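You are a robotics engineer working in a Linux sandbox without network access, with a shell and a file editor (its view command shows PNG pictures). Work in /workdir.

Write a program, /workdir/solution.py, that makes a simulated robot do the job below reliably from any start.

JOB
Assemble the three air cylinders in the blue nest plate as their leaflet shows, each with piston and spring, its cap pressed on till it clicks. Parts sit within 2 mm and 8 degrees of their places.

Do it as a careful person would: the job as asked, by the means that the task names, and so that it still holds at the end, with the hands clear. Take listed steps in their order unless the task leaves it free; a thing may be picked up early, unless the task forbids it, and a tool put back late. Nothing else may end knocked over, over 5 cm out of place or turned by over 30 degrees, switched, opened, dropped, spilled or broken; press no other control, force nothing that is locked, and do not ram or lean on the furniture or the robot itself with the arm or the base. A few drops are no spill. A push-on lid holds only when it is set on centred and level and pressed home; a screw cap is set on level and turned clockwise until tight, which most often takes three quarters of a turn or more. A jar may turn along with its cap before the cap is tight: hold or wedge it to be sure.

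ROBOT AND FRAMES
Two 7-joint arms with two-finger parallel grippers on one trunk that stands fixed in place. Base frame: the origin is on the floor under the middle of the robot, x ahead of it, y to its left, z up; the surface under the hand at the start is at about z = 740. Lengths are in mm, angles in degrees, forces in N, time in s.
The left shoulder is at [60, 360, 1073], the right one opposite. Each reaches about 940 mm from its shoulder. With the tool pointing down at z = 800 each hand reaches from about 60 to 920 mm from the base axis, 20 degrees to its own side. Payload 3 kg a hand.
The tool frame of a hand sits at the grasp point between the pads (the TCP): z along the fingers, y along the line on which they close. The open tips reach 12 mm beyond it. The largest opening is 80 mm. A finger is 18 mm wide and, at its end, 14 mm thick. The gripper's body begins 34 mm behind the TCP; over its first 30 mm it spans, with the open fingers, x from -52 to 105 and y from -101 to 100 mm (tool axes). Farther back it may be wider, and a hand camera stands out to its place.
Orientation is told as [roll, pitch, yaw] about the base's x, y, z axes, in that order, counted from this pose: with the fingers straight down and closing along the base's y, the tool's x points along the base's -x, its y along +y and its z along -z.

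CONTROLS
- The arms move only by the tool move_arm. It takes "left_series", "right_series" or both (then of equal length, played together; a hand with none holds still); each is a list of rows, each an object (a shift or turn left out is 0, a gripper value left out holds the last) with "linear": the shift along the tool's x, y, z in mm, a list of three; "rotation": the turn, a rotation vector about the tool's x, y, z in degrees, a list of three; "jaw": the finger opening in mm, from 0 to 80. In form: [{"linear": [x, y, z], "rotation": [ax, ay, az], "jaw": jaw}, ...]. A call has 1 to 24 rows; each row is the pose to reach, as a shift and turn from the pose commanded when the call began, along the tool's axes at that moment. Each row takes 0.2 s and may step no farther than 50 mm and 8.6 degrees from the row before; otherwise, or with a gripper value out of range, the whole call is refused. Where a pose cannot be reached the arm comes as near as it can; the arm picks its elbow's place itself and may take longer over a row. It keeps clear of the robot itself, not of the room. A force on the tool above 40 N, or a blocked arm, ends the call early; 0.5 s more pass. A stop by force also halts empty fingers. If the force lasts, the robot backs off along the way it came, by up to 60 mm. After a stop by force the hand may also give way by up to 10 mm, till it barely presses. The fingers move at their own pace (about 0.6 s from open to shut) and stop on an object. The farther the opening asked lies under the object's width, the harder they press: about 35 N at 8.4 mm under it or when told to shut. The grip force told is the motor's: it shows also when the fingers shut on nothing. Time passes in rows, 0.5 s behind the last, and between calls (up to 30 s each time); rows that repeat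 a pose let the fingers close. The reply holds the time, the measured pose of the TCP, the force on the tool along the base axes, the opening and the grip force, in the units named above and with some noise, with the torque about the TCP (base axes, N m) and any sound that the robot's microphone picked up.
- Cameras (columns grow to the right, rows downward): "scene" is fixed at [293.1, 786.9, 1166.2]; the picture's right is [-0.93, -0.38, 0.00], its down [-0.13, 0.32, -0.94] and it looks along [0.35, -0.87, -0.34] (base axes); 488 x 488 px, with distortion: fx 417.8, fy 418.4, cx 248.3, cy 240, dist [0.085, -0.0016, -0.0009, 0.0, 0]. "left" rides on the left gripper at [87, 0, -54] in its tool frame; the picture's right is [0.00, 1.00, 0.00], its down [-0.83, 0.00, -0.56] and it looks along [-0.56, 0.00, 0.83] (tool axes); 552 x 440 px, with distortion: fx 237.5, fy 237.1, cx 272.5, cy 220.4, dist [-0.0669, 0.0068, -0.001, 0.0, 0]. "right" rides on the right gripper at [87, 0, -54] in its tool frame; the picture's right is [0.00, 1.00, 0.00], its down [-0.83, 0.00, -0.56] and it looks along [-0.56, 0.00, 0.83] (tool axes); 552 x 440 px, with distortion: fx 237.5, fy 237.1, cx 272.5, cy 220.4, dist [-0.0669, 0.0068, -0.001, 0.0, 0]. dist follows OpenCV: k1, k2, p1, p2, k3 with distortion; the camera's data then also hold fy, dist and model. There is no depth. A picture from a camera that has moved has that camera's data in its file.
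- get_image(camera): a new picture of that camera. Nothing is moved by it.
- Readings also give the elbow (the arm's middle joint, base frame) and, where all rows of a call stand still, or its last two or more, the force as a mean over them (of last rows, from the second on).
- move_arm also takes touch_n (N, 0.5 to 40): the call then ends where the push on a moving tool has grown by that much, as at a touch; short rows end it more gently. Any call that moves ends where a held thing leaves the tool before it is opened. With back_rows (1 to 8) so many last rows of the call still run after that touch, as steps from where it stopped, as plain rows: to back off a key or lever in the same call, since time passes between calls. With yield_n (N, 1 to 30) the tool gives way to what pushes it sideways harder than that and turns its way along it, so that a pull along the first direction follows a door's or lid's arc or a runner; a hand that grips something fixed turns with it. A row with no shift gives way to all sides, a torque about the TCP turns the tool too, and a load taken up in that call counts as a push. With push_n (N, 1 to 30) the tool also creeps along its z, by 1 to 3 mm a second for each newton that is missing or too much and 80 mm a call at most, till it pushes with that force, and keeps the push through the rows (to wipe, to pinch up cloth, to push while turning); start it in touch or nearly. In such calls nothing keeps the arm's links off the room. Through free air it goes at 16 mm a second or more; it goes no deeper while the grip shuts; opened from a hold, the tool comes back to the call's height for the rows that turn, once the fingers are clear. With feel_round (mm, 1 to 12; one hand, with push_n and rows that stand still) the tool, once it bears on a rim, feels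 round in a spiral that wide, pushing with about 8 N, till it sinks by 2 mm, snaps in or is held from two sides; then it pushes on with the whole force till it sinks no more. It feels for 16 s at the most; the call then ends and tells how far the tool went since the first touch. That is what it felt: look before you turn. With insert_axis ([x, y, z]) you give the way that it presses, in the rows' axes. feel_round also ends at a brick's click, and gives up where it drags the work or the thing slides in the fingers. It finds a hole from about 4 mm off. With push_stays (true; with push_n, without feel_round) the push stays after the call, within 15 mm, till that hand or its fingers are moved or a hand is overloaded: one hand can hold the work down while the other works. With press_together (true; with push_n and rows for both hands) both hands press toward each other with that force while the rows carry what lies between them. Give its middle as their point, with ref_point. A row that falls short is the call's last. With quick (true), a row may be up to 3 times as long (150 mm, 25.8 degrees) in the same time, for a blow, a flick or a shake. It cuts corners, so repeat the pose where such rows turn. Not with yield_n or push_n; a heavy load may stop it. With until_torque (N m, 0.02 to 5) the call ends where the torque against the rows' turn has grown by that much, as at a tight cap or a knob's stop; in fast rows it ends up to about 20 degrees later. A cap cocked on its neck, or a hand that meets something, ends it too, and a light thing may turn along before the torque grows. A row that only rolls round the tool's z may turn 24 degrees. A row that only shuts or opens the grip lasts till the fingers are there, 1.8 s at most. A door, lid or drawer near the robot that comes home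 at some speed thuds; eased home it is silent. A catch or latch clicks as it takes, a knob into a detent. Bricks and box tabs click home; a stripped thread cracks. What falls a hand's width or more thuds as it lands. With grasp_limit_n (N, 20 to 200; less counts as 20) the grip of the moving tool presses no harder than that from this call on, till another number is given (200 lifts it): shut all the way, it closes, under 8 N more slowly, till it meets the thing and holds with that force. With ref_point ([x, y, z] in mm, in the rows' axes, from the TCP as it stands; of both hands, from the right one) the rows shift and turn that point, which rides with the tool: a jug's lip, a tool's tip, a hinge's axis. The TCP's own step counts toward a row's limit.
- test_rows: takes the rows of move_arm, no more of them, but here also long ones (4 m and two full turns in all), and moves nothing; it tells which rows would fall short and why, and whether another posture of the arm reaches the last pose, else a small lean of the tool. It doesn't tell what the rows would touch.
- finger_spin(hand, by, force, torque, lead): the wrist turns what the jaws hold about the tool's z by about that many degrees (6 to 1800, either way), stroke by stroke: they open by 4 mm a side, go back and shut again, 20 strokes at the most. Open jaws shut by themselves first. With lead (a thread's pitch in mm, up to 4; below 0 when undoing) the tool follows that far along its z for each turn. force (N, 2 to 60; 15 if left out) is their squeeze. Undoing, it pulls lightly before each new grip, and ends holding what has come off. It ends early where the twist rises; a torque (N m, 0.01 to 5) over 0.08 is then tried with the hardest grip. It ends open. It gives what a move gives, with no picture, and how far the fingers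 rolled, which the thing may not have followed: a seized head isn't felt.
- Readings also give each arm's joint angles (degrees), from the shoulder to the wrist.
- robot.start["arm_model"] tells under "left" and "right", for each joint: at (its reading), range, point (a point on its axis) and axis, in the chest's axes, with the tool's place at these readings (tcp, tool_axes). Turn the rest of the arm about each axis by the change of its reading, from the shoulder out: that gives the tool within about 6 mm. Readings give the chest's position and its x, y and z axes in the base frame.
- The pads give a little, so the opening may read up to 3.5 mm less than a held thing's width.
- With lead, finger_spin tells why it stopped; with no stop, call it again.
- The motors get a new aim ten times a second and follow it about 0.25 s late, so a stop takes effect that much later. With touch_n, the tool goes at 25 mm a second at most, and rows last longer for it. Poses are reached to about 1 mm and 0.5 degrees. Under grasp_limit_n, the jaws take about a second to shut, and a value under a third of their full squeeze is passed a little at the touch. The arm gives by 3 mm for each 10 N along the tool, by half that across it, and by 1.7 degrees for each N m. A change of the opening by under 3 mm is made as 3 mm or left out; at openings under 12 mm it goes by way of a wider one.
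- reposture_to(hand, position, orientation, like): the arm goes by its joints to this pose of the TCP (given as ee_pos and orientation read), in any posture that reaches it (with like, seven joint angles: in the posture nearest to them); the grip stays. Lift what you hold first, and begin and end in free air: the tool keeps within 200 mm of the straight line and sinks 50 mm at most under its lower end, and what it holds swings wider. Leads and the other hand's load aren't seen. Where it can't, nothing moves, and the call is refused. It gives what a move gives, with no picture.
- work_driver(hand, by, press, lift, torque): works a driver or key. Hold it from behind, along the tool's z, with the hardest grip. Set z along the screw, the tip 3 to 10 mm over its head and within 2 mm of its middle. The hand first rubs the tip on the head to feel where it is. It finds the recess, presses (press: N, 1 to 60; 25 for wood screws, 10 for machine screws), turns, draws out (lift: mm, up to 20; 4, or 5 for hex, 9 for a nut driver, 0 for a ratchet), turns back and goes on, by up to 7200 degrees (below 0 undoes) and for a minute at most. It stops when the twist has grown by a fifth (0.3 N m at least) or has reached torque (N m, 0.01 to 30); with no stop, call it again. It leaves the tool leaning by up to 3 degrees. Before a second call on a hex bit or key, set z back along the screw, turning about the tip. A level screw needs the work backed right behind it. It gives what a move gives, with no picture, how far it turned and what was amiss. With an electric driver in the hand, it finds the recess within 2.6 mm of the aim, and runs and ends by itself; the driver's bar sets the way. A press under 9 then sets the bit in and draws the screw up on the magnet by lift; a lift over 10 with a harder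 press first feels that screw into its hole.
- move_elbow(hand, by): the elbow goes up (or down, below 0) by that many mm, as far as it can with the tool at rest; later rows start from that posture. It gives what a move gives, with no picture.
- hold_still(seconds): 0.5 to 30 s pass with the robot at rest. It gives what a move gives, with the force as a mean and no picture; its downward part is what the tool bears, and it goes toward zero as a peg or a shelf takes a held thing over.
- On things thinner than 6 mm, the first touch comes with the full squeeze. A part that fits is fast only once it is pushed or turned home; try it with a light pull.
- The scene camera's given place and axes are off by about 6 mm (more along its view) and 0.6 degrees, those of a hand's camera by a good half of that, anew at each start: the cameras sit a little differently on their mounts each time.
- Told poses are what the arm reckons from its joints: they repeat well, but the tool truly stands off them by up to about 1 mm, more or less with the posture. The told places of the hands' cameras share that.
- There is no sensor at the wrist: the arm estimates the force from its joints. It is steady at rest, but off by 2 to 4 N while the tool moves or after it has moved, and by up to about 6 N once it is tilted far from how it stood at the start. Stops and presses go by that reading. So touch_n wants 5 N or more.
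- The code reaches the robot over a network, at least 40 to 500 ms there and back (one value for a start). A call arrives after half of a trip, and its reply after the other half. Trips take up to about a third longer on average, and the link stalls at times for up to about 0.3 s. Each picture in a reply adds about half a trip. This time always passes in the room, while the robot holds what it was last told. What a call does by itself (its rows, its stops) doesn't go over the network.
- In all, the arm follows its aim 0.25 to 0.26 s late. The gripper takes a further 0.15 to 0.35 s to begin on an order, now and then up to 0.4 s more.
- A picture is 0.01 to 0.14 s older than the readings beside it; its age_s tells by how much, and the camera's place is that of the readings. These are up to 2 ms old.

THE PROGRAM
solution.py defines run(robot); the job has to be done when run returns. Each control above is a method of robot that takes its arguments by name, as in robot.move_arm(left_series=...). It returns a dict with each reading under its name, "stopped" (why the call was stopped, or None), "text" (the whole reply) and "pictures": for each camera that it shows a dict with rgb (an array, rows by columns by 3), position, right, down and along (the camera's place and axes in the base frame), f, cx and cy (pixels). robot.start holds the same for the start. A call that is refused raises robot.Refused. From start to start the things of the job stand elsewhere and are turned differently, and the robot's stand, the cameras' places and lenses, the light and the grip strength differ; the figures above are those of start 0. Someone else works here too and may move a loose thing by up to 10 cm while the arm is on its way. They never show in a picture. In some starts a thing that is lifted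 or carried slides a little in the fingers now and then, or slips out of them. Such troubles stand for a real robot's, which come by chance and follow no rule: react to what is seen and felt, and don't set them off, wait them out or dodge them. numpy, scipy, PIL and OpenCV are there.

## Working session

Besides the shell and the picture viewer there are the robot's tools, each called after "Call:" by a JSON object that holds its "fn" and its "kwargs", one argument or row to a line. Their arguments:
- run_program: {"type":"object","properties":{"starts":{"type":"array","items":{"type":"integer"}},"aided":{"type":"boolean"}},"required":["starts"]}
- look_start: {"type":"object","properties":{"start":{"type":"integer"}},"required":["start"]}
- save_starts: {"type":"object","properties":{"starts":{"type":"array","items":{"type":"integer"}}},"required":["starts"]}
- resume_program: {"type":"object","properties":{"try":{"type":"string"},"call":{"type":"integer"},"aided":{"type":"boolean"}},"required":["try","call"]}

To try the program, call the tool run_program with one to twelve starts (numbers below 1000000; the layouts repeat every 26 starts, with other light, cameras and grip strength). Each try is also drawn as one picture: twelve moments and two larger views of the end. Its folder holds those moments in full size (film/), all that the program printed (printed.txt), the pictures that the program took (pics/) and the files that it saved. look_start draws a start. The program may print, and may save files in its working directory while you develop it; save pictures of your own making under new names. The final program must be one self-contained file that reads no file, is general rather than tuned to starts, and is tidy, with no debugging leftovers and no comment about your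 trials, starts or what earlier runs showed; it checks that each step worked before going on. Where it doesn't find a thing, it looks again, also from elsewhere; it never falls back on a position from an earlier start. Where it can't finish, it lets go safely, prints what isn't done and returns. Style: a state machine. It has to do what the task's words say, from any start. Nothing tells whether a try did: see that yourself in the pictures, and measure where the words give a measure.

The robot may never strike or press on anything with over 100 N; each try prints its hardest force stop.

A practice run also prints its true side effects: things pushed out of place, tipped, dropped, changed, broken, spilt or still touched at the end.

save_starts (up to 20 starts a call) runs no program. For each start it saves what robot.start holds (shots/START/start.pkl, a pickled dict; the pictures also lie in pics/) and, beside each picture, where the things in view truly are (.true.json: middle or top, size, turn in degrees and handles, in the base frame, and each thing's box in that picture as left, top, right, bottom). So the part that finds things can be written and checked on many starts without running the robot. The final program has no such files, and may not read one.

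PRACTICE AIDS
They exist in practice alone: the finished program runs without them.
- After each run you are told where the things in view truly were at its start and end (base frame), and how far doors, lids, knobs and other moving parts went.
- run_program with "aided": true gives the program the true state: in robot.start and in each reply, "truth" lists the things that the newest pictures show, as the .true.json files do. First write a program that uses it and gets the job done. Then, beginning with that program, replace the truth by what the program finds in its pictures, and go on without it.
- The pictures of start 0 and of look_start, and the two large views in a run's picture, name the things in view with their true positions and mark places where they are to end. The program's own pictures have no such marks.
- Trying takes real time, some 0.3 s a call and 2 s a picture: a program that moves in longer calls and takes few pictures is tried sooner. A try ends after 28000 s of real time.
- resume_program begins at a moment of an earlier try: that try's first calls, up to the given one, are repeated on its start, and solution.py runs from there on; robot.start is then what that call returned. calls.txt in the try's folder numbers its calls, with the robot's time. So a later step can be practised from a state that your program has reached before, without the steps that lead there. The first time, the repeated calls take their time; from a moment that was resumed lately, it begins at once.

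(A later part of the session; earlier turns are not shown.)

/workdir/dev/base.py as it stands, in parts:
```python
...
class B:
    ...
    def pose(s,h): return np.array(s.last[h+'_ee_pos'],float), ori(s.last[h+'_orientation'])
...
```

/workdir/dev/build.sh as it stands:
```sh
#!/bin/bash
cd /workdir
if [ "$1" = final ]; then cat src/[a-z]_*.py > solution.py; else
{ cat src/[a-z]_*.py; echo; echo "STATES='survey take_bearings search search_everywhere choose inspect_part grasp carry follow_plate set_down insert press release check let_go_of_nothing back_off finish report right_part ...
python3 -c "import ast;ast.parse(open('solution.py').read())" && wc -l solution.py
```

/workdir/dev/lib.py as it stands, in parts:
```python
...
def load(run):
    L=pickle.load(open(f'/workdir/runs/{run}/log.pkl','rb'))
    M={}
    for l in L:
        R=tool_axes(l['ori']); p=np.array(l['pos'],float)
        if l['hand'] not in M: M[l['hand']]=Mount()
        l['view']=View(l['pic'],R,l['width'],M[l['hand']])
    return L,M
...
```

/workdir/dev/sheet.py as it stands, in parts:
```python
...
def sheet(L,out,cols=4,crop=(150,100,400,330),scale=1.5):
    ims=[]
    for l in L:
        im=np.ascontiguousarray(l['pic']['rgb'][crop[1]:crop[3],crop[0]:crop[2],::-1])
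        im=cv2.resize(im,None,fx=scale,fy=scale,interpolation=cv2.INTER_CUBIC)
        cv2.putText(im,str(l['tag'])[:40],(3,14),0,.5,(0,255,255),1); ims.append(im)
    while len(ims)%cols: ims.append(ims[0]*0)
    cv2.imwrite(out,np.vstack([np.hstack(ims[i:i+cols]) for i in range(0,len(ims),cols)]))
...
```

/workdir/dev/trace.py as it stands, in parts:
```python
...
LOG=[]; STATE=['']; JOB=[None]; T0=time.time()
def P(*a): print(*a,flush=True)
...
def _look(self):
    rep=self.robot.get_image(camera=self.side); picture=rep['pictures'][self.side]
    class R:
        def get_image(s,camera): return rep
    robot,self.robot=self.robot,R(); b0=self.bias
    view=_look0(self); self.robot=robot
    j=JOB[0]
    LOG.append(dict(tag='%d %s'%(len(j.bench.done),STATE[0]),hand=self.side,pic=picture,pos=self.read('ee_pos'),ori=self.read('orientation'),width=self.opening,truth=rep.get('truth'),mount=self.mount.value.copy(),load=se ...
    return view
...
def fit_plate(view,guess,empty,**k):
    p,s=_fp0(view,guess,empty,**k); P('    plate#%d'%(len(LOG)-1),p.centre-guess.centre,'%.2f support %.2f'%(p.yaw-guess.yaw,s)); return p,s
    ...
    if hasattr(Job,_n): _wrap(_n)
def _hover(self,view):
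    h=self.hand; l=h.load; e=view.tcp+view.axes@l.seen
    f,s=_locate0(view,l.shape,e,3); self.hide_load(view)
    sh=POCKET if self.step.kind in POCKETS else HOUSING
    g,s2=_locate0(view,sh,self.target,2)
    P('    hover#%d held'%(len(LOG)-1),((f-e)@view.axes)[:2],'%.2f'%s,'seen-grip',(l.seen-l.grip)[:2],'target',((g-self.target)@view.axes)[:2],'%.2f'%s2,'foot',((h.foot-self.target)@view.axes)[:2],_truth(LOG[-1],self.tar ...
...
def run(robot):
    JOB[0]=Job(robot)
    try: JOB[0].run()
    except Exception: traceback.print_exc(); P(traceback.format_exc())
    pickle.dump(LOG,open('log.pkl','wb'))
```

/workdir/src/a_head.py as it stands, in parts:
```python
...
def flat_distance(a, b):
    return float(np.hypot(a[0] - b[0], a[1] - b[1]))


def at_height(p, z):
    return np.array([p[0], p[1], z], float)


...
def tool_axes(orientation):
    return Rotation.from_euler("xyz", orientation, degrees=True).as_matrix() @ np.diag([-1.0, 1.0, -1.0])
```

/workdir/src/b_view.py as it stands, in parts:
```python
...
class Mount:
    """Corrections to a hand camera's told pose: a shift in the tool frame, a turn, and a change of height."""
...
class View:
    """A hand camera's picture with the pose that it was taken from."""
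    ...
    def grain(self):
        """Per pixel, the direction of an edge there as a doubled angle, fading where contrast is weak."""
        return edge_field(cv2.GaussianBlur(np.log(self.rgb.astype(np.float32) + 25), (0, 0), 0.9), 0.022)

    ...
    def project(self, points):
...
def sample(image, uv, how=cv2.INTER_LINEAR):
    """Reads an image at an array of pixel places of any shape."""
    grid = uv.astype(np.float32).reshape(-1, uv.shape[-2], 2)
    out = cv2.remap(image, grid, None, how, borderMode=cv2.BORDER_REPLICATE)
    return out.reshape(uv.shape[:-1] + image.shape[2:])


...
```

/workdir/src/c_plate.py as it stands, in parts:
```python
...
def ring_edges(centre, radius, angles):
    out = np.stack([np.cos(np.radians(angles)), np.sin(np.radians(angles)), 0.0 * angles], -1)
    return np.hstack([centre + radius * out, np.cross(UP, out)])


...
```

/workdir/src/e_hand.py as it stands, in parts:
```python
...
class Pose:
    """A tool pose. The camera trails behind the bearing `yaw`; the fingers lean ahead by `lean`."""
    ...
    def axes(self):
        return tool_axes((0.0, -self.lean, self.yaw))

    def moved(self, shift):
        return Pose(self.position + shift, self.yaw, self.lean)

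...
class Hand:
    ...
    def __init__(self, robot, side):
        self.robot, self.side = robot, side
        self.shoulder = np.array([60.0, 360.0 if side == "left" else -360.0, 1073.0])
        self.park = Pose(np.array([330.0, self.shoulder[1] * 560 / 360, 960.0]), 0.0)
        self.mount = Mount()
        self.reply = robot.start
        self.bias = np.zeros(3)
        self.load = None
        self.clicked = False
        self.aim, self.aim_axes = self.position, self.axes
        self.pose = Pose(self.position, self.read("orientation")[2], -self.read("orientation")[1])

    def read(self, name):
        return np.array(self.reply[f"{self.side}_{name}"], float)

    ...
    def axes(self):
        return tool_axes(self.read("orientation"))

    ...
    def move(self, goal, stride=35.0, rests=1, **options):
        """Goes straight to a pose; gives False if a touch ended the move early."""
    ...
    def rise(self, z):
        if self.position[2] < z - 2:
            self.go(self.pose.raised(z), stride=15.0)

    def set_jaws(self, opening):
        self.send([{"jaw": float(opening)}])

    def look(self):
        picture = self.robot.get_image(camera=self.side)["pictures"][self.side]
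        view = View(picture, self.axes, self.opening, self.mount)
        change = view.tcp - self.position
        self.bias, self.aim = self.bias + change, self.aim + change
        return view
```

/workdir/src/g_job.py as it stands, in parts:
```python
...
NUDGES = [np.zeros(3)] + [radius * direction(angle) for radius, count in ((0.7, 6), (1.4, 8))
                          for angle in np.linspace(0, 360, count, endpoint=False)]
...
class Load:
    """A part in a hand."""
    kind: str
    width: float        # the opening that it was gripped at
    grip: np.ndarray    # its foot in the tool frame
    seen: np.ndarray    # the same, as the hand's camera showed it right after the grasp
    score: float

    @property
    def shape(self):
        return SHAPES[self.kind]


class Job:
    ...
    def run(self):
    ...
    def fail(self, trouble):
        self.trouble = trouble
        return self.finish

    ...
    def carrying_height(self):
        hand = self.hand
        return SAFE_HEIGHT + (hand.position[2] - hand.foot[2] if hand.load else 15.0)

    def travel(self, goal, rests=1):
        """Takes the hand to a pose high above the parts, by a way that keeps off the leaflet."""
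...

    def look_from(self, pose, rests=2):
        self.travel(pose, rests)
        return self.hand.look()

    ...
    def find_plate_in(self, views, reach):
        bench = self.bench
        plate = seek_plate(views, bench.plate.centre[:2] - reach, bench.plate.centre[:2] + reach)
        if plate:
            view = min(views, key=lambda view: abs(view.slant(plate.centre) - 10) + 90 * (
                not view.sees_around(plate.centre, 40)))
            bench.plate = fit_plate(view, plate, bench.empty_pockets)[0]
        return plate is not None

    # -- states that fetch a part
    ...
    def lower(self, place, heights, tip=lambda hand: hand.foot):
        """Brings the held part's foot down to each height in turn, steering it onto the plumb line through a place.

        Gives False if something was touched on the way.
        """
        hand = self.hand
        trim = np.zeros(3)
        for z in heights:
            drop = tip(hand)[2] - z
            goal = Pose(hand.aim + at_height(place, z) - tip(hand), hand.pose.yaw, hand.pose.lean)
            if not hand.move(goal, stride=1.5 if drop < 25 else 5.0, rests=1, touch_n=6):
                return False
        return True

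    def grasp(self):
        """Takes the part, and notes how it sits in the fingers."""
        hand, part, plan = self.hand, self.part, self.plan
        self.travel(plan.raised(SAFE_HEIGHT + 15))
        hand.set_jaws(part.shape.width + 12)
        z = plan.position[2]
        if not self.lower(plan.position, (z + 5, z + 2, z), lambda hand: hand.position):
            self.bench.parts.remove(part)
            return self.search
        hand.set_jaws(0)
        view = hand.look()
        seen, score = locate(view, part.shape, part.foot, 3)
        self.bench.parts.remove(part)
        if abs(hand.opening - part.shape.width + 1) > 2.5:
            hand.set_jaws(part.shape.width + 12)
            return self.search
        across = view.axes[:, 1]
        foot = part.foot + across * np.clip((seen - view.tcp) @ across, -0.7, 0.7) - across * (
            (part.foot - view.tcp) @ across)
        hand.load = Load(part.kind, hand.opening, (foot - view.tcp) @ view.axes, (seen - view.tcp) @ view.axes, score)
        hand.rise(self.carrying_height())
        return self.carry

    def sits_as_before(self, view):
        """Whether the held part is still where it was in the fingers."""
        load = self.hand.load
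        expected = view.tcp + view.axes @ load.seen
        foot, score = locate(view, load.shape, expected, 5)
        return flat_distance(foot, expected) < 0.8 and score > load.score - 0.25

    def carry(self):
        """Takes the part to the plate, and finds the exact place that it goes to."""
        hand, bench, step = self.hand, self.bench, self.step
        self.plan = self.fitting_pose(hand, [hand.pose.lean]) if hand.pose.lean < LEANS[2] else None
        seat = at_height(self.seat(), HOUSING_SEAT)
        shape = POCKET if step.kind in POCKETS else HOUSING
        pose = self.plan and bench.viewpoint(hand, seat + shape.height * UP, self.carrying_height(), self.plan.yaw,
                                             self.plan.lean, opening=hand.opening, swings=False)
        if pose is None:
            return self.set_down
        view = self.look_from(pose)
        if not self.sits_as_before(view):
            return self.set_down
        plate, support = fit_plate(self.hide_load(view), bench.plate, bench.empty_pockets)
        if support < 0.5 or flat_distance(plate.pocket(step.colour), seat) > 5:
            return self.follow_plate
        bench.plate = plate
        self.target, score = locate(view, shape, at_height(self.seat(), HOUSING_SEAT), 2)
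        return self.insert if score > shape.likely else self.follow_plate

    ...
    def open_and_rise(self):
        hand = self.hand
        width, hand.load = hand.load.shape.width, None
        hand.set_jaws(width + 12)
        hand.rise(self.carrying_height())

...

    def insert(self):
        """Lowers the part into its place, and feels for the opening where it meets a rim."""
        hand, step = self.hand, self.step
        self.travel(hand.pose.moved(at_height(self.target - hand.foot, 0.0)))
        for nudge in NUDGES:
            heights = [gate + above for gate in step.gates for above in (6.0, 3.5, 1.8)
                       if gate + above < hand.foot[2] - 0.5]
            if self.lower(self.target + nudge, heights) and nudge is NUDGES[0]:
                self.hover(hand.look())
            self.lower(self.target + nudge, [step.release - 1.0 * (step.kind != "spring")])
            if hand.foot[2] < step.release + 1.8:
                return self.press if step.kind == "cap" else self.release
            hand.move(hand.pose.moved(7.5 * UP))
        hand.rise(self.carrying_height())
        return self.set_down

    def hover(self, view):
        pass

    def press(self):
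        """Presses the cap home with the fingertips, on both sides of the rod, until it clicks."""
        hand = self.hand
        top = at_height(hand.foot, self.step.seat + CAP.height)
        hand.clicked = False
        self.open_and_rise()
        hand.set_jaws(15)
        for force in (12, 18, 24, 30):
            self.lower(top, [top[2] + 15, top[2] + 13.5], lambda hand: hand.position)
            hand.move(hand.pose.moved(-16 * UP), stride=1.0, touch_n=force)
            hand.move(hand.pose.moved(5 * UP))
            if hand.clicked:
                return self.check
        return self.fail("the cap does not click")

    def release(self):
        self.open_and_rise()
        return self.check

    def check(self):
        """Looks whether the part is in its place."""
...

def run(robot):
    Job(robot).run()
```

View /workdir/start0/pics/000_scene.png

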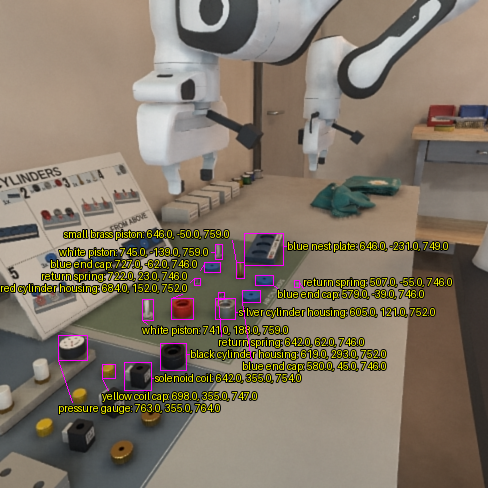

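```bash
cd /workdir; cat dev/sheet.py dev/lib.py tools.py; tail -60 runs/010_start8/printed.txt | cut -c1-220; ls runs/010_start8
```

```text
import sys,pickle,cv2,numpy as np
def sheet(L,out,cols=4,crop=(150,100,400,330),scale=1.5):
    ims=[]
    for l in L:
        im=np.ascontiguousarray(l['pic']['rgb'][crop[1]:crop[3],crop[0]:crop[2],::-1])
        im=cv2.resize(im,None,fx=scale,fy=scale,interpolation=cv2.INTER_CUBIC)
        cv2.putText(im,str(l['tag'])[:40],(3,14),0,.5,(0,255,255),1); ims.append(im)
    while len(ims)%cols: ims.append(ims[0]*0)
    cv2.imwrite(out,np.vstack([np.hstack(ims[i:i+cols]) for i in range(0,len(ims),cols)]))
if __name__=='__main__':
    L=pickle.load(open(sys.argv[1]+'/log.pkl','rb'))
    a,b=int(sys.argv[2]),int(sys.argv[3]); print(len(L))
    sheet(L[a:b],'/tmp/s.png')
import glob,pickle,os,time
_src=''.join(open(f).read() for f in sorted(glob.glob('/workdir/src/[a-g]_*.py')))
exec(compile(_src,'src','exec'))
def load(run):
    L=pickle.load(open(f'/workdir/runs/{run}/log.pkl','rb'))
    M={}
    for l in L:
        R=tool_axes(l['ori']); p=np.array(l['pos'],float)
        if l['hand'] not in M: M[l['hand']]=Mount()
        l['view']=View(l['pic'],R,l['width'],M[l['hand']])
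    return L,M
RUNS=sorted(f.split('/')[-2] for f in glob.glob('/workdir/runs/007_*/log.pkl'))
np.set_printoptions(precision=2,suppress=True,linewidth=200)
NAME={'red cylinder housing':'red','silver cylinder housing':'silver','black cylinder housing':'black','white piston':'white','small brass piston':'brass','return spring':'spring','blue end cap':'cap'}
def loadc(run):
    L,M=load(run); m=pickle.load(open('/workdir/dev/mounts.pkl','rb'))[run]
    for h in M: M[h].value=m[h]
    return L,M
import json,glob,pickle,numpy as np,os
def truth(s):
    out={}
    for c in ['scene','left','right']:
        for t in json.load(open(f'/workdir/shots/{s}/pics/000_{c}.true.json'))['things']:
            out[(t['name'],tuple(t['centre']))]=t
    return list(out.values())
STARTS=sorted(int(x) for x in os.listdir('/workdir/shots') if os.path.exists(f'/workdir/shots/{x}/start.pkl'))
[6] let_go_of_nothing left t=800 real=1169  
[6] search left t=802 real=1170  
    plate#126 [ 0.12  1.19 -0.82] 0.69 support 0.58
    parts cap(750,256)0.96 cap(405,302)0.95 cap(768,340)0.94 spring(739,147)0.79 spring(671,51)0.74 spring(575,575)0.46 spring(593,586)0.41 spring(531,566)0.35 spring(594,520)0.32 spring(651,566)0.31 red(511,33)0.72
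[6] choose left t=812 real=1223  
[6] inspect_part left t=812 real=1223  spring [671.5  51.5]
    locate#127 ['spring'] [672.14  52.57 740.  ] d [0.64 1.07] score 0.90 slant 17 bias [ 0.52 -0.63 -0.93]
[6] grasp left t=818 real=1226 yaw -27 lean 0 
    locate#128 ['spring'] [672.8   51.72 740.  ] d [ 0.66 -0.85] score 0.29 slant 53 bias [ 0.48 -0.42 -0.78]
[6] carry left t=830 real=1232  
    locate#129 ['spring'] [609.67  83.76 799.35] d [ 0.88 -2.12] score 0.32 slant 53 bias [ 0.4  -0.58 -1.13]
[6] set_down left t=832 real=1235  
      call [ -5.55  53.2  740.65] F [0.8, -1.6, 0.8] w 11.0 6 stopped in row 14 (left hand): TOUCH 
[6] choose left t=843 real=1242  
[6] inspect_part left t=843 real=1242  spring [665.95 104.7 ]
    locate#130 ['spring'] [665.23 105.38 740.  ] d [-0.73  0.68] score 0.95 slant 16 bias [ 0.23 -0.48 -1.33]
[6] grasp left t=844 real=1244 yaw -23 lean 0 
    locate#131 ['spring'] [664.5  102.73 740.  ] d [-0.73 -2.65] score 0.32 slant 53 bias [ 0.12 -0.62 -1.08]
[6] carry left t=856 real=1252  
    locate#132 ['spring'] [610.56  84.84 800.4 ] d [ 1.35 -0.98] score 0.31 slant 53 bias [ 0.32 -0.55 -0.78]
[6] set_down left t=859 real=1255  
      call [ -0.49   0.02 740.  ] F [-0.5, -0.1, 1.2] w 11.3 6 stopped in row 13 (left hand): TOUCH 
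[6] choose left t=870 real=1262  
[6] inspect_part left t=870 real=1262  spring [665.47 104.72]
    locate#133 ['spring'] [665.35 105.3  740.  ] d [-0.11  0.57] score 0.92 slant 17 bias [ 0.08 -0.24 -0.99]
[6] grasp left t=871 real=1264 yaw -23 lean 0 
    locate#134 ['spring'] [666.66 101.73 740.  ] d [ 1.31 -3.57] score 0.29 slant 53 bias [ 0.42 -0.64 -0.84]
[6] carry left t=883 real=1270  
    locate#135 ['spring'] [612.81  91.06 799.66] d [3.54 5.56] score 0.36 slant 53 bias [ 0.39 -0.28 -0.99]
[6] set_down left t=885 real=1273  
      call [  0.37   0.41 739.75] F [0.8, -0.5, 0.8] w 11.3 6 stopped in row 13 (left hand): TOUCH 
[6] choose left t=896 real=1280  
[6] inspect_part left t=896 real=1280  spring [665.83 105.13]
    locate#136 ['spring'] [665.85 105.38 740.  ] d [0.02 0.25] score 0.92 slant 16 bias [ 0.36 -0.48 -0.84]
[6] grasp left t=898 real=1282 yaw -23 lean 0 
    locate#137 ['spring'] [663.05 103.08 740.  ] d [-2.8 -2.3] score 0.29 slant 52 bias [ 0.62 -0.24 -1.04]
[6] carry left t=910 real=1289  
    locate#138 ['spring'] [604.82  85.16 800.  ] d [ 0.09 -0.03] score 0.31 slant 52 bias [ 0.41 -0.46 -1.04]
    plate#138 [ 0.07 -0.37  0.26] -0.01 support 0.55
    locate#138 ['black'] [557.22 115.59 750.  ] d [0.12 2.27] score 0.10 slant 15 bias [ 0.41 -0.46 -1.04]
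[6] follow_plate left t=911 real=1291  
      call [  1.73 -27.72 868.8 ] F [0.7, 0.2, 0.9] w 0.0  stopped in row 7 (left hand): the held thing left the tool; the commanded pose is now the measured one ['heard: thud']
  !! Slipped [558.88  88.77 885.06] [558.88  88.77 885.06] stopped in row 7 (left hand): the held thing left the tool; the commanded pose is now the measured one
[6] let_go_of_nothing left t=918 real=1298  
[6] search left t=920 real=1299  
    plate#145 [-0.65 -0.8  -0.13] 0.70 support 0.99
    parts cap(750,256)0.96 cap(405,302)0.95 cap(768,340)0.94 spring(739,147)0.79 spring(575,575)0.46 spring(593,586)0.41 spring(531,566)0.35 spring(594,520)0.32 spring(651,566)0.31
[6] choose left t=930 real=1310  
[6] inspect_part left t=930 real=1310  spring [739.  147.5]
    locate#146 ['spring'] [739.5  148.04 740.  ] d [0.5  0.54] score 0.92 slant 16 bias [ 0.23 -0.6  -1.49]
[6] grasp left t=935 real=1313 yaw -17 lean 0 
    locate#147 ['spring'] [739.   145.42 740.  ] d [-0.51 -2.62] score 0.31 slant 52 bias [ 0.56 -0.41 -0.79]
[6] carry left t=947 real=1321  
    locate#148 ['spring'] [557.64  -5.57 800.22] d [ 1.05 -1.99] score 0.35 slant 53 bias [ 0.52 -0.42 -0.89]
[6] set_down left t=950 real=1325  
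      call [-178.1  -222.99  739.8 ] F [1.3, -3.4, 0.7] w 11.3 6 stopped in row 14 (left hand): TOUCH 
[6] choose left t=961 real=1333  
[6] finish left t=961 real=1333  
[6] report left t=967 real=1336  
Stopped: it failed too often. Not fitted: spring of the red cylinder, spring of the silver cylinder, spring of the black cylinder, cap of the red cylinder, cap of the silver cylinder, cap of the black cylinder
calls.txt
film
film.png
log.pkl
pics
printed.txt
solution.py
```

```bash
cd /workdir; cat > dev/t_inhand.py <<'E'
import sys; sys.path.insert(0,'dev')
from sheet import *
L=pickle.load(open('runs/010_start8/log.pkl','rb'))
for i,l in enumerate(L): l['tag']='%d %s'%(i,l['tag'])
ids=[57,58,70,71,78,79,137,138]
sheet([L[i] for i in ids],'/tmp/s.png',cols=4,crop=(215,130,335,290),scale=3)
print([ (i,l['tag']) for i,l in enumerate(L) if 'grasp' in l['tag'] or 'carry' in l['tag']][:40])
E
python3 dev/t_inhand.py
```

```text
[(42, '42 0 grasp'), (43, '43 0 carry'), (47, '47 1 grasp'), (48, '48 1 carry'), (52, '52 2 grasp'), (53, '53 2 carry'), (57, '57 3 grasp'), (58, '58 3 carry'), (60, '60 3 grasp'), (61, '61 3 carry'), (65, '65 4 grasp'), (66, '66 4 carry'), (70, '70 5 grasp'), (71, '71 5 carry'), (73, '73 5 grasp'), (74, '74 5 carry'), (78, '78 6 grasp'), (79, '79 6 carry'), (81, '81 6 grasp'), (82, '82 6 carry'), (84, '84 6 grasp'), (85, '85 6 carry'), (87, '87 6 grasp'), (88, '88 6 carry'), (90, '90 6 grasp'), (91, '91 6 carry'), (93, '93 6 grasp'), (94, '94 6 carry'), (96, '96 6 grasp'), (97, '97 6 carry'), (99, '99 6 grasp'), (100, '100 6 carry'), (102, '102 6 grasp'), (103, '103 6 carry'), (105, '105 6 grasp'), (106, '106 6 carry'), (108, '108 6 grasp'), (109, '109 6 carry'), (111, '111 6 grasp'), (112, '112 6 carry')]
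```

View /tmp/s.png

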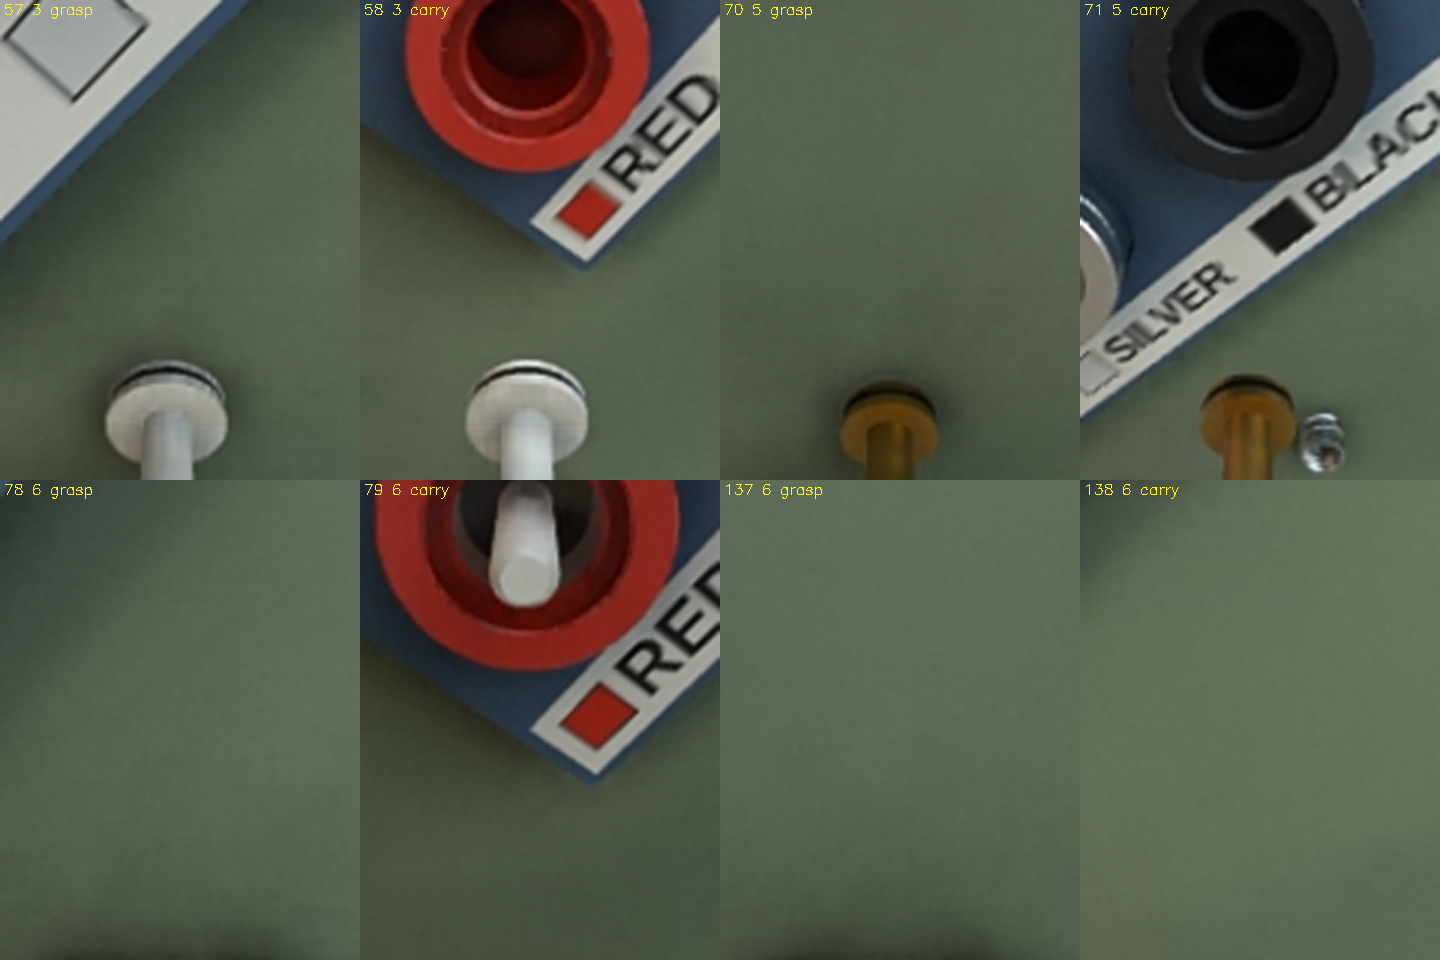

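```bash
cd /workdir; cat > dev/t_inhand.py <<'E'
import sys; sys.path.insert(0,'dev')
from sheet import *
L=pickle.load(open('runs/010_start8/log.pkl','rb'))
for i,l in enumerate(L): l['tag']='%d %s'%(i,l['tag'])
ids=[42,43,52,53,70,71,78,79,137,138,147,148]
sheet([L[i] for i in ids],'/tmp/s.png',cols=4,crop=(195,240,355,400),scale=2.4)
E
python3 dev/t_inhand.py
```

```text
(no output)
```

View /tmp/s.png

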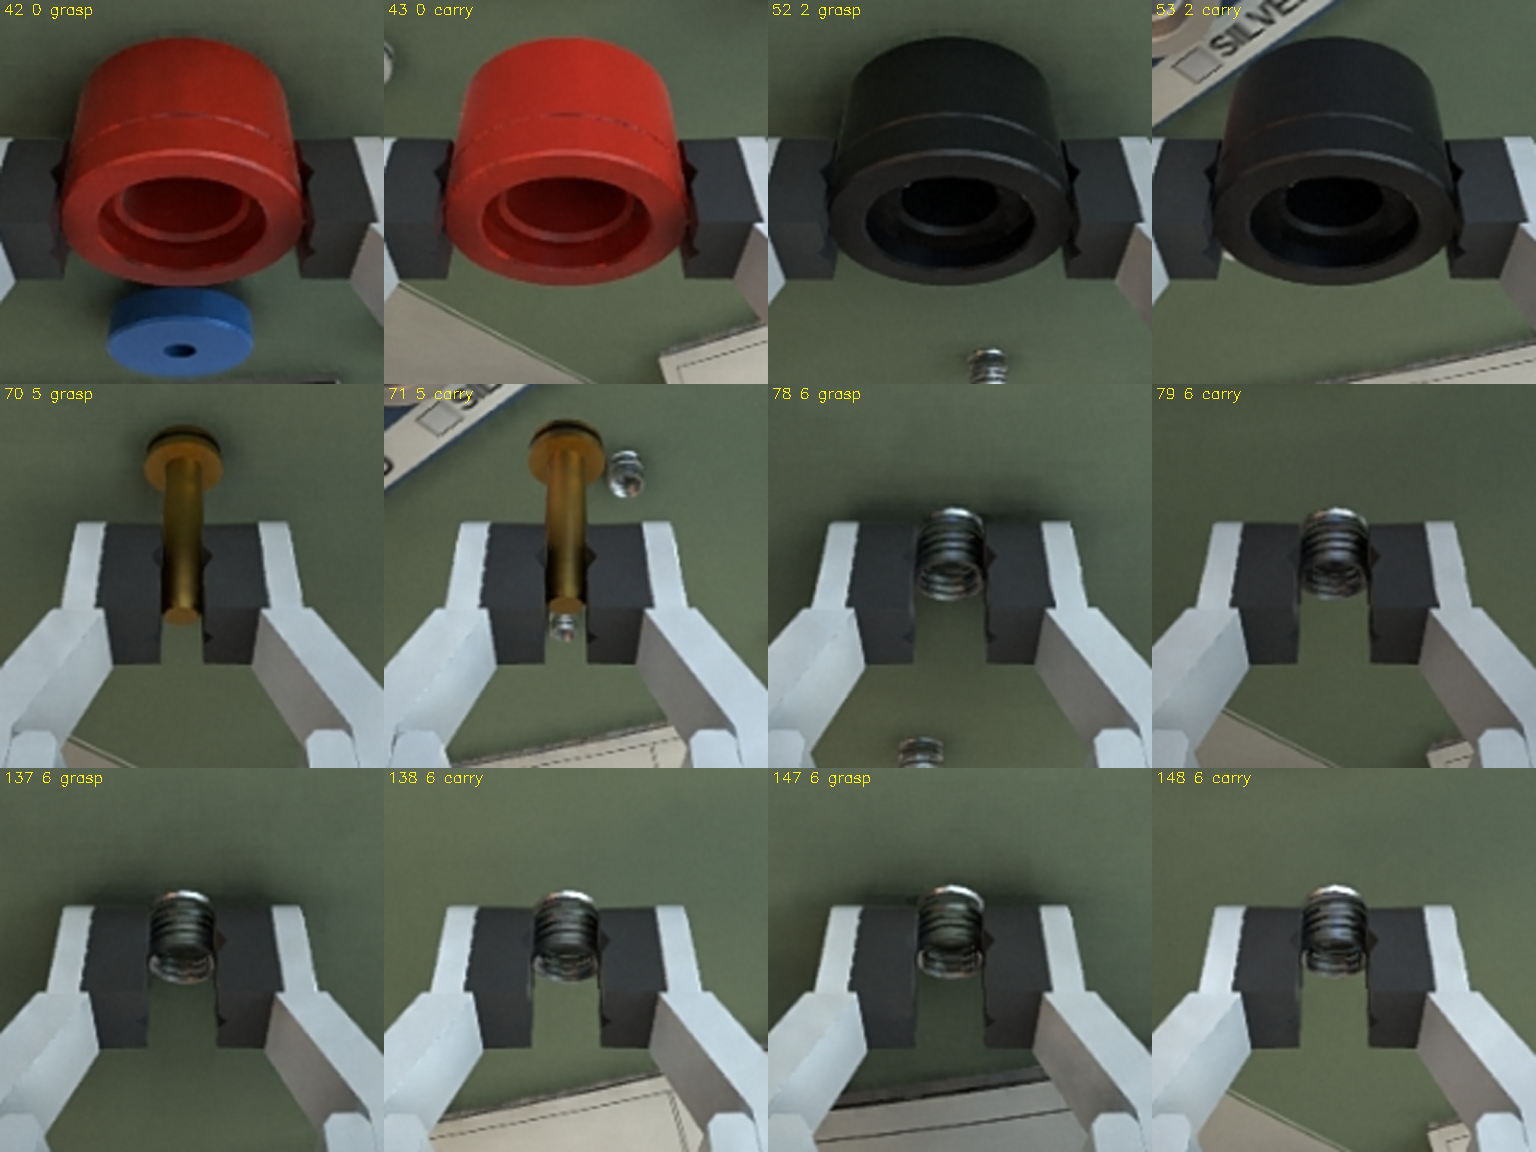

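```bash
cd /workdir; cat > dev/t_inhand.py <<'E'
import sys; sys.path.insert(0,'dev')
from lib import *
L=pickle.load(open('runs/010_start8/log.pkl','rb'))
def view(l):
    m=Mount(); m.value=l['mount']; return View(l['pic'],tool_axes(l['ori']),l['width'],m)
def shift_between(first, later, points):
    mask=np.zeros(first.clear.shape,np.uint8)
    for pts in points:
        cv2.fillConvexPoly(mask,cv2.convexHull(np.round(first.project(pts)).astype(np.int32)),1)
    mask=cv2.dilate(mask,np.ones((3,3),np.uint8))
    v,u=np.nonzero(mask)
    uv=np.stack([u,v],-1).astype(float)
    a=first.grain[v,u]
    shifts=np.arange(-14,14.1,0.5)
    b=sample(later.grain,uv[None]+np.stack([0*shifts,shifts],-1)[:,None])
    s=(a*b).sum((1,2))/np.sqrt((a*a).sum()*(b*b).sum((1,2)))
    return shifts[np.argmax(s)],s.max(),s[28]
for i,l in enumerate(L):
    if 'grasp' in l['tag']:
        for j in range(i+1,min(i+12,len(L))):
            if not L[j]['load'] or 'grasp' in L[j]['tag']: break
            a,b=view(l),view(L[j]); ld=L[j]['load']; sh=SHAPES[ld['kind']]
            foot=a.tcp+a.axes@ld['grip']
            pts=[np.vstack([ring_edges(foot+z*UP,r,np.arange(0.,360,15))[:,:3] for z in (lo,hi)]) for r,lo,hi in sh.tiers]
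            print(i,j,ld['kind'],L[j]['tag'],l['width'],L[j]['width'],np.round(shift_between(a,b,pts),2))
E
python3 dev/t_inhand.py; grep -n -B8 "Slipped" runs/010_start8/printed.txt | cut -c1-200 | head -12; grep -n -A12 "locate#70" runs/010_start8/printed.txt | cut -c1-200
```

```text
42 43 red 0 carry 39.4 39.4 [0.   0.82 0.82]
42 44 red 0 insert 39.4 39.4 [0.   0.83 0.83]
47 48 silver 1 carry 38.5 38.5 [0.   0.73 0.73]
47 49 silver 1 insert 38.5 38.5 [0.   0.76 0.76]
52 53 black 2 carry 38.7 38.7 [0.  0.8 0.8]
52 54 black 2 insert 38.7 38.7 [0.   0.78 0.78]
57 58 white 3 carry 6.8 6.8 [0.   0.85 0.85]
60 61 white 3 carry 6.8 6.8 [0.   0.85 0.85]
60 62 white 3 insert 6.8 6.8 [0.   0.83 0.83]
65 66 white 4 carry 6.8 6.8 [-0.5   0.83  0.82]
65 67 white 4 insert 6.8 6.8 [-0.5   0.83  0.82]
70 71 brass 5 carry 7.0 6.8 [-3.5   0.76  0.63]
73 74 brass 5 carry 6.8 6.8 [0.   0.85 0.85]
73 75 brass 5 insert 6.8 6.8 [0.5  0.81 0.8 ]
78 79 spring 6 carry 11.9 11.9 [0.   0.65 0.65]
81 82 spring 6 carry 11.9 11.9 [0.   0.69 0.69]
84 85 spring 6 carry 11.9 11.9 [0.   0.67 0.67]
87 88 spring 6 carry 11.9 11.9 [0.   0.69 0.69]
90 91 spring 6 carry 11.9 11.9 [0.  0.6 0.6]
93 94 spring 6 carry 11.9 11.9 [0.   0.59 0.59]
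96 97 spring 6 carry 11.9 11.9 [0.   0.68 0.68]
99 100 spring 6 carry 11.9 11.9 [0.   0.62 0.62]
102 103 spring 6 carry 11.9 11.9 [0.   0.61 0.61]
105 106 spring 6 carry 11.9 11.9 [0.   0.61 0.61]
108 109 spring 6 carry 11.9 11.9 [0.   0.66 0.66]
111 112 spring 6 carry 11.9 11.9 [0.   0.67 0.67]
114 115 spring 6 carry 11.9 11.9 [0.  0.7 0.7]
117 118 spring 6 carry 11.9 11.9 [0.   0.65 0.65]
120 121 spring 6 carry 11.9 11.9 [0.   0.59 0.59]
128 129 spring 6 carry 11.3 11.3 [0.   0.74 0.74]
131 132 spring 6 carry 11.3 11.3 [0.   0.68 0.68]
134 135 spring 6 carry 11.3 11.3 [0.   0.65 0.65]
137 138 spring 6 carry 11.3 11.3 [0.  0.7 0.7]
137 139 spring 6 follow_plate 11.3 11.3 [0.   0.63 0.63]
137 140 spring 6 follow_plate 11.3 11.3 [0.   0.62 0.62]
147 148 spring 6 carry 11.3 11.3 [0.   0.58 0.58]
253-[6] inspect_part left t=782 real=1156  spring [425.42 -60.43]
254-    locate#119 ['spring'] [424.36 -60.77 740.  ] d [-1.06 -0.34] score 0.83 slant 16 bias [ 0.23 -0.56 -1.09]
255-[6] grasp left t=784 real=1158 yaw -49 lean 0 
256-    locate#120 ['spring'] [426.44 -61.6  740.  ] d [ 2.07 -0.84] score 0.28 slant 53 bias [ 0.43 -0.46 -1.19]
257-[6] carry left t=795 real=1165  
258-    locate#121 ['spring'] [562.56   2.36 799.8 ] d [2.14 4.04] score 0.41 slant 53 bias [ 0.54 -0.69 -1.29]
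259-[6] set_down left t=798 real=1168  
260-      call [  0.57   0.61 799.8 ] F [2.1, -0.7, 0.1] w 0.0  stopped in row 7 (left hand): the held thing left the tool; the commanded pose is now the measured one 
261:  !! Slipped [425.34 -59.69 815.91] [425.34 -59.69 815.91] stopped in row 7 (left hand): the held thing left the tool; the commanded pose is now the measured one
--
296-[6] grasp left t=898 real=1282 yaw -23 lean 0 
297-    locate#137 ['spring'] [663.05 103.08 740.  ] d [-2.8 -2.3] score 0.29 slant 52 bias [ 0.62 -0.24 -1.04]
104:    locate#70 ['brass'] [632.83 -54.93 740.  ] d [0.   0.19] score 0.92 slant 45 bias [ 0.49 -0.45 -0.94]
105-[5] carry left t=345 real=890  
106-    locate#71 ['brass'] [520.79 130.01 799.95] d [-3.2   1.45] score 0.65 slant 44 bias [ 0.38 -0.57 -1.09]
107-[5] set_down left t=348 real=893  
108-      call [-250.04  131.6   741.55] F [0.1, -0.1, -0.2] w 6.8 6 stopped in row 11 (left hand): TOUCH 
109-[5] choose left t=359 real=899  
110-[5] inspect_part left t=359 real=899  brass [379.96  75.1 ]
111-    locate#72 ['brass'] [379.65  75.3  740.  ] d [-0.32  0.2 ] score 0.91 slant 17 bias [ 0.65 -0.29 -1.19]
112-[5] grasp left t=361 real=901 yaw -42 lean 0 
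113-    locate#73 ['brass'] [379.45  75.33 740.  ] d [-0.2   0.03] score 0.82 slant 44 bias [ 0.62 -0.55 -0.94]
114-[5] carry left t=372 real=906  
115-    locate#74 ['brass'] [524.05 128.59 799.4 ] d [0.22 0.01] score 0.73 slant 44 bias [ 0.71 -0.5  -1.04]
116-    plate#74 [ 0.39 -0.14  0.17] 0.03 support 0.93
```

```bash
cd /workdir; python3 - <<'E'
import re
def sub(path,old,new):
    s=open(path).read(); assert s.count(old)==1,(path,old,s.count(old)); open(path,'w').write(s.replace(old,new))
g='src/g_job.py'
sub(g,'''    seen: np.ndarray    # the same, as the hand's camera showed it right after the grasp
    score: float

    @property
    def shape(self):
        return SHAPES[self.kind]
''','''    view: View          # the hand camera's picture right after the grasp

    @property
    def shape(self):
        return SHAPES[self.kind]

    def has_slid(self, later):
        """Whether a later picture shows the part elsewhere in the fingers."""
        first = self.view
        mask = np.zeros_like(first.clear)
        foot = first.tcp + first.axes @ self.grip
        for radius, *ends in self.shape.tiers:
            rims = np.vstack([ring_edges(foot + z * UP, radius + 0.5, np.arange(0.0, 360, 15))[:, :3] for z in ends])
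            cv2.fillConvexPoly(mask, cv2.convexHull(np.round(first.project(rims)).astype(np.int32)), 1)
        rows, columns = np.nonzero(mask)
        shifts = np.arange(-14, 14.1, 0.5)
        before = first.grain[rows, columns]
        after = sample(later.grain, np.stack(np.broadcast_arrays(columns, rows + shifts[:, None]), -1))
        likeness = np.sum(before * after, (1, 2)) / np.sqrt(np.sum(before ** 2) * np.sum(after ** 2, (1, 2)))
        return abs(shifts[np.argmax(likeness)]) > 1 or likeness.max() < 0.35
''')
sub(g,'''            bench.plate = fit_plate(view, plate, bench.empty_pockets)[0]
        return plate is not None
''','''            plate, support = fit_plate(view, plate, bench.empty_pockets)
            if support > 0.7 or flat_distance(plate.centre, bench.plate.centre) > 8:
                bench.plate = plate
''')
sub(g,'''        trim = np.zeros(3)
        for z in heights:
            drop = tip(hand)[2] - z
            goal = Pose(hand.aim + at_height(place, z) - tip(hand), hand.pose.yaw, hand.pose.lean)
            if not hand.move(goal, stride=1.5 if drop < 25 else 5.0, rests=1, touch_n=6):
                return False
        return True
''','''        for z in heights:
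            error = at_height(place, z) - tip(hand)
            aside = np.hypot(*error[:2])
            error[:2] *= np.clip(1 - 0.3 / max(aside, 0.1), 0, 0.6 if aside < 1.5 else 1)
            if not hand.move(hand.pose.moved(error), stride=1.5 if error[2] > -25 else 5.0, rests=2, touch_n=6):
                return False
        return True
''')
sub(g,'''        across = view.axes[:, 1]
        foot = part.foot + across * np.clip((seen - view.tcp) @ across, -0.7, 0.7) - across * (
            (part.foot - view.tcp) @ across)
        hand.load = Load(part.kind, hand.opening, (foot - view.tcp) @ view.axes, (seen - view.tcp) @ view.axes, score)
''','''        if score > 0.6:
            hand.middle = np.clip((seen - view.tcp) @ view.axes[:, 1], -0.7, 0.7)
        grip = (part.foot - view.tcp) @ view.axes
        grip[1] = hand.middle
        hand.load = Load(part.kind, hand.opening, grip, view)
''')
s=open(g).read()
a=s.index('    def sits_as_before'); b=s.index('    def carry(self)')
s=s[:a]+s[b:]
s=s.replace("if not self.sits_as_before(view):","if hand.load.has_slid(view):")
a=s.index('    def insert(self)'); b=s.index('    def release(self)')
s=s[:a]+'''    def insert(self):
        """Lowers the part into its place, and feels for the opening where it meets a rim."""
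        hand, step = self.hand, self.step
        self.travel(hand.pose.moved(at_height(self.target - hand.foot, 0.0)), rests=2)
        for nudge in NUDGES:
            heights = [gate + above for gate in step.gates for above in (7.5, 5.5, 3.5, 1.8)
                       if gate + above < hand.foot[2] - 0.5]
            if self.lower(self.target + nudge, heights):
                self.lower(self.target + nudge, [step.release - 1.0 * (step.kind != "spring")])
            if hand.foot[2] < step.release + 1.8:
                return self.press if step.kind == "cap" else self.release
            hand.move(hand.pose.moved(7.5 * UP), rests=2)
            if hand.load.has_slid(hand.look()):
                break
        hand.rise(self.carrying_height())
        return self.set_down

    def push_till_click(self):
        hand = self.hand
        for force in (12, 18, 24, 30):
            if not hand.clicked:
                hand.move(hand.pose.moved(-16 * UP), stride=1.0, touch_n=force)
                hand.move(hand.pose.moved(1.5 * UP))

    def press(self):
        """Presses the cap home until it clicks: in the grip, else with the fingertips on both sides of the rod."""
        hand = self.hand
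        if hand.load:
            self.push_till_click()
            self.open_and_rise()
        if not hand.clicked:
            top = at_height(self.target, self.step.seat + CAP.height)
            hand.set_jaws(15)
            self.lower(top, [top[2] + 18, top[2] + 15], lambda hand: hand.position)
            self.push_till_click()
            hand.rise(self.carrying_height())
        return self.check if hand.clicked else self.fail("the cap does not click")

'''+s[b:]
s=s.replace('''        hand.load = Load(part.kind, hand.opening, grip, view)
''','''        hand.load, hand.clicked = Load(part.kind, hand.opening, grip, view), False
''')
s=s.replace("def look_from(self, pose, rests=2):","def look_from(self, pose, rests=3):")
open(g,'w').write(s)
sub('src/e_hand.py','''        self.load = None
''','''        self.middle = 0.0
        self.load = None
''')
t='dev/trace.py'
s=open(t).read()
a=s.index('def _hover'); b=s.index('def run(robot)')
s=s[:a]+'''_hs0=Load.has_slid
def _hs(self,later):
    r=_hs0(self,later)
    if r: P('    SLID#%d'%(len(LOG)-1))
    return r
Load.has_slid=_hs
'''+s[b:]
s=s.replace("load=self.load and vars(self.load).copy()","load=self.load and {k:v for k,v in vars(self.load).items() if k!='view'}")
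s=s.replace("    pickle.dump(LOG,open('log.pkl','wb'))","    pickle.dump(LOG,open('log.pkl','wb'))\n    P('.'*3000)")
open(t,'w').write(s)
E
sed -i "s/    P('.'\*3000)//" dev/trace.py; dev/build.sh
```

```text
1372 solution.py
```

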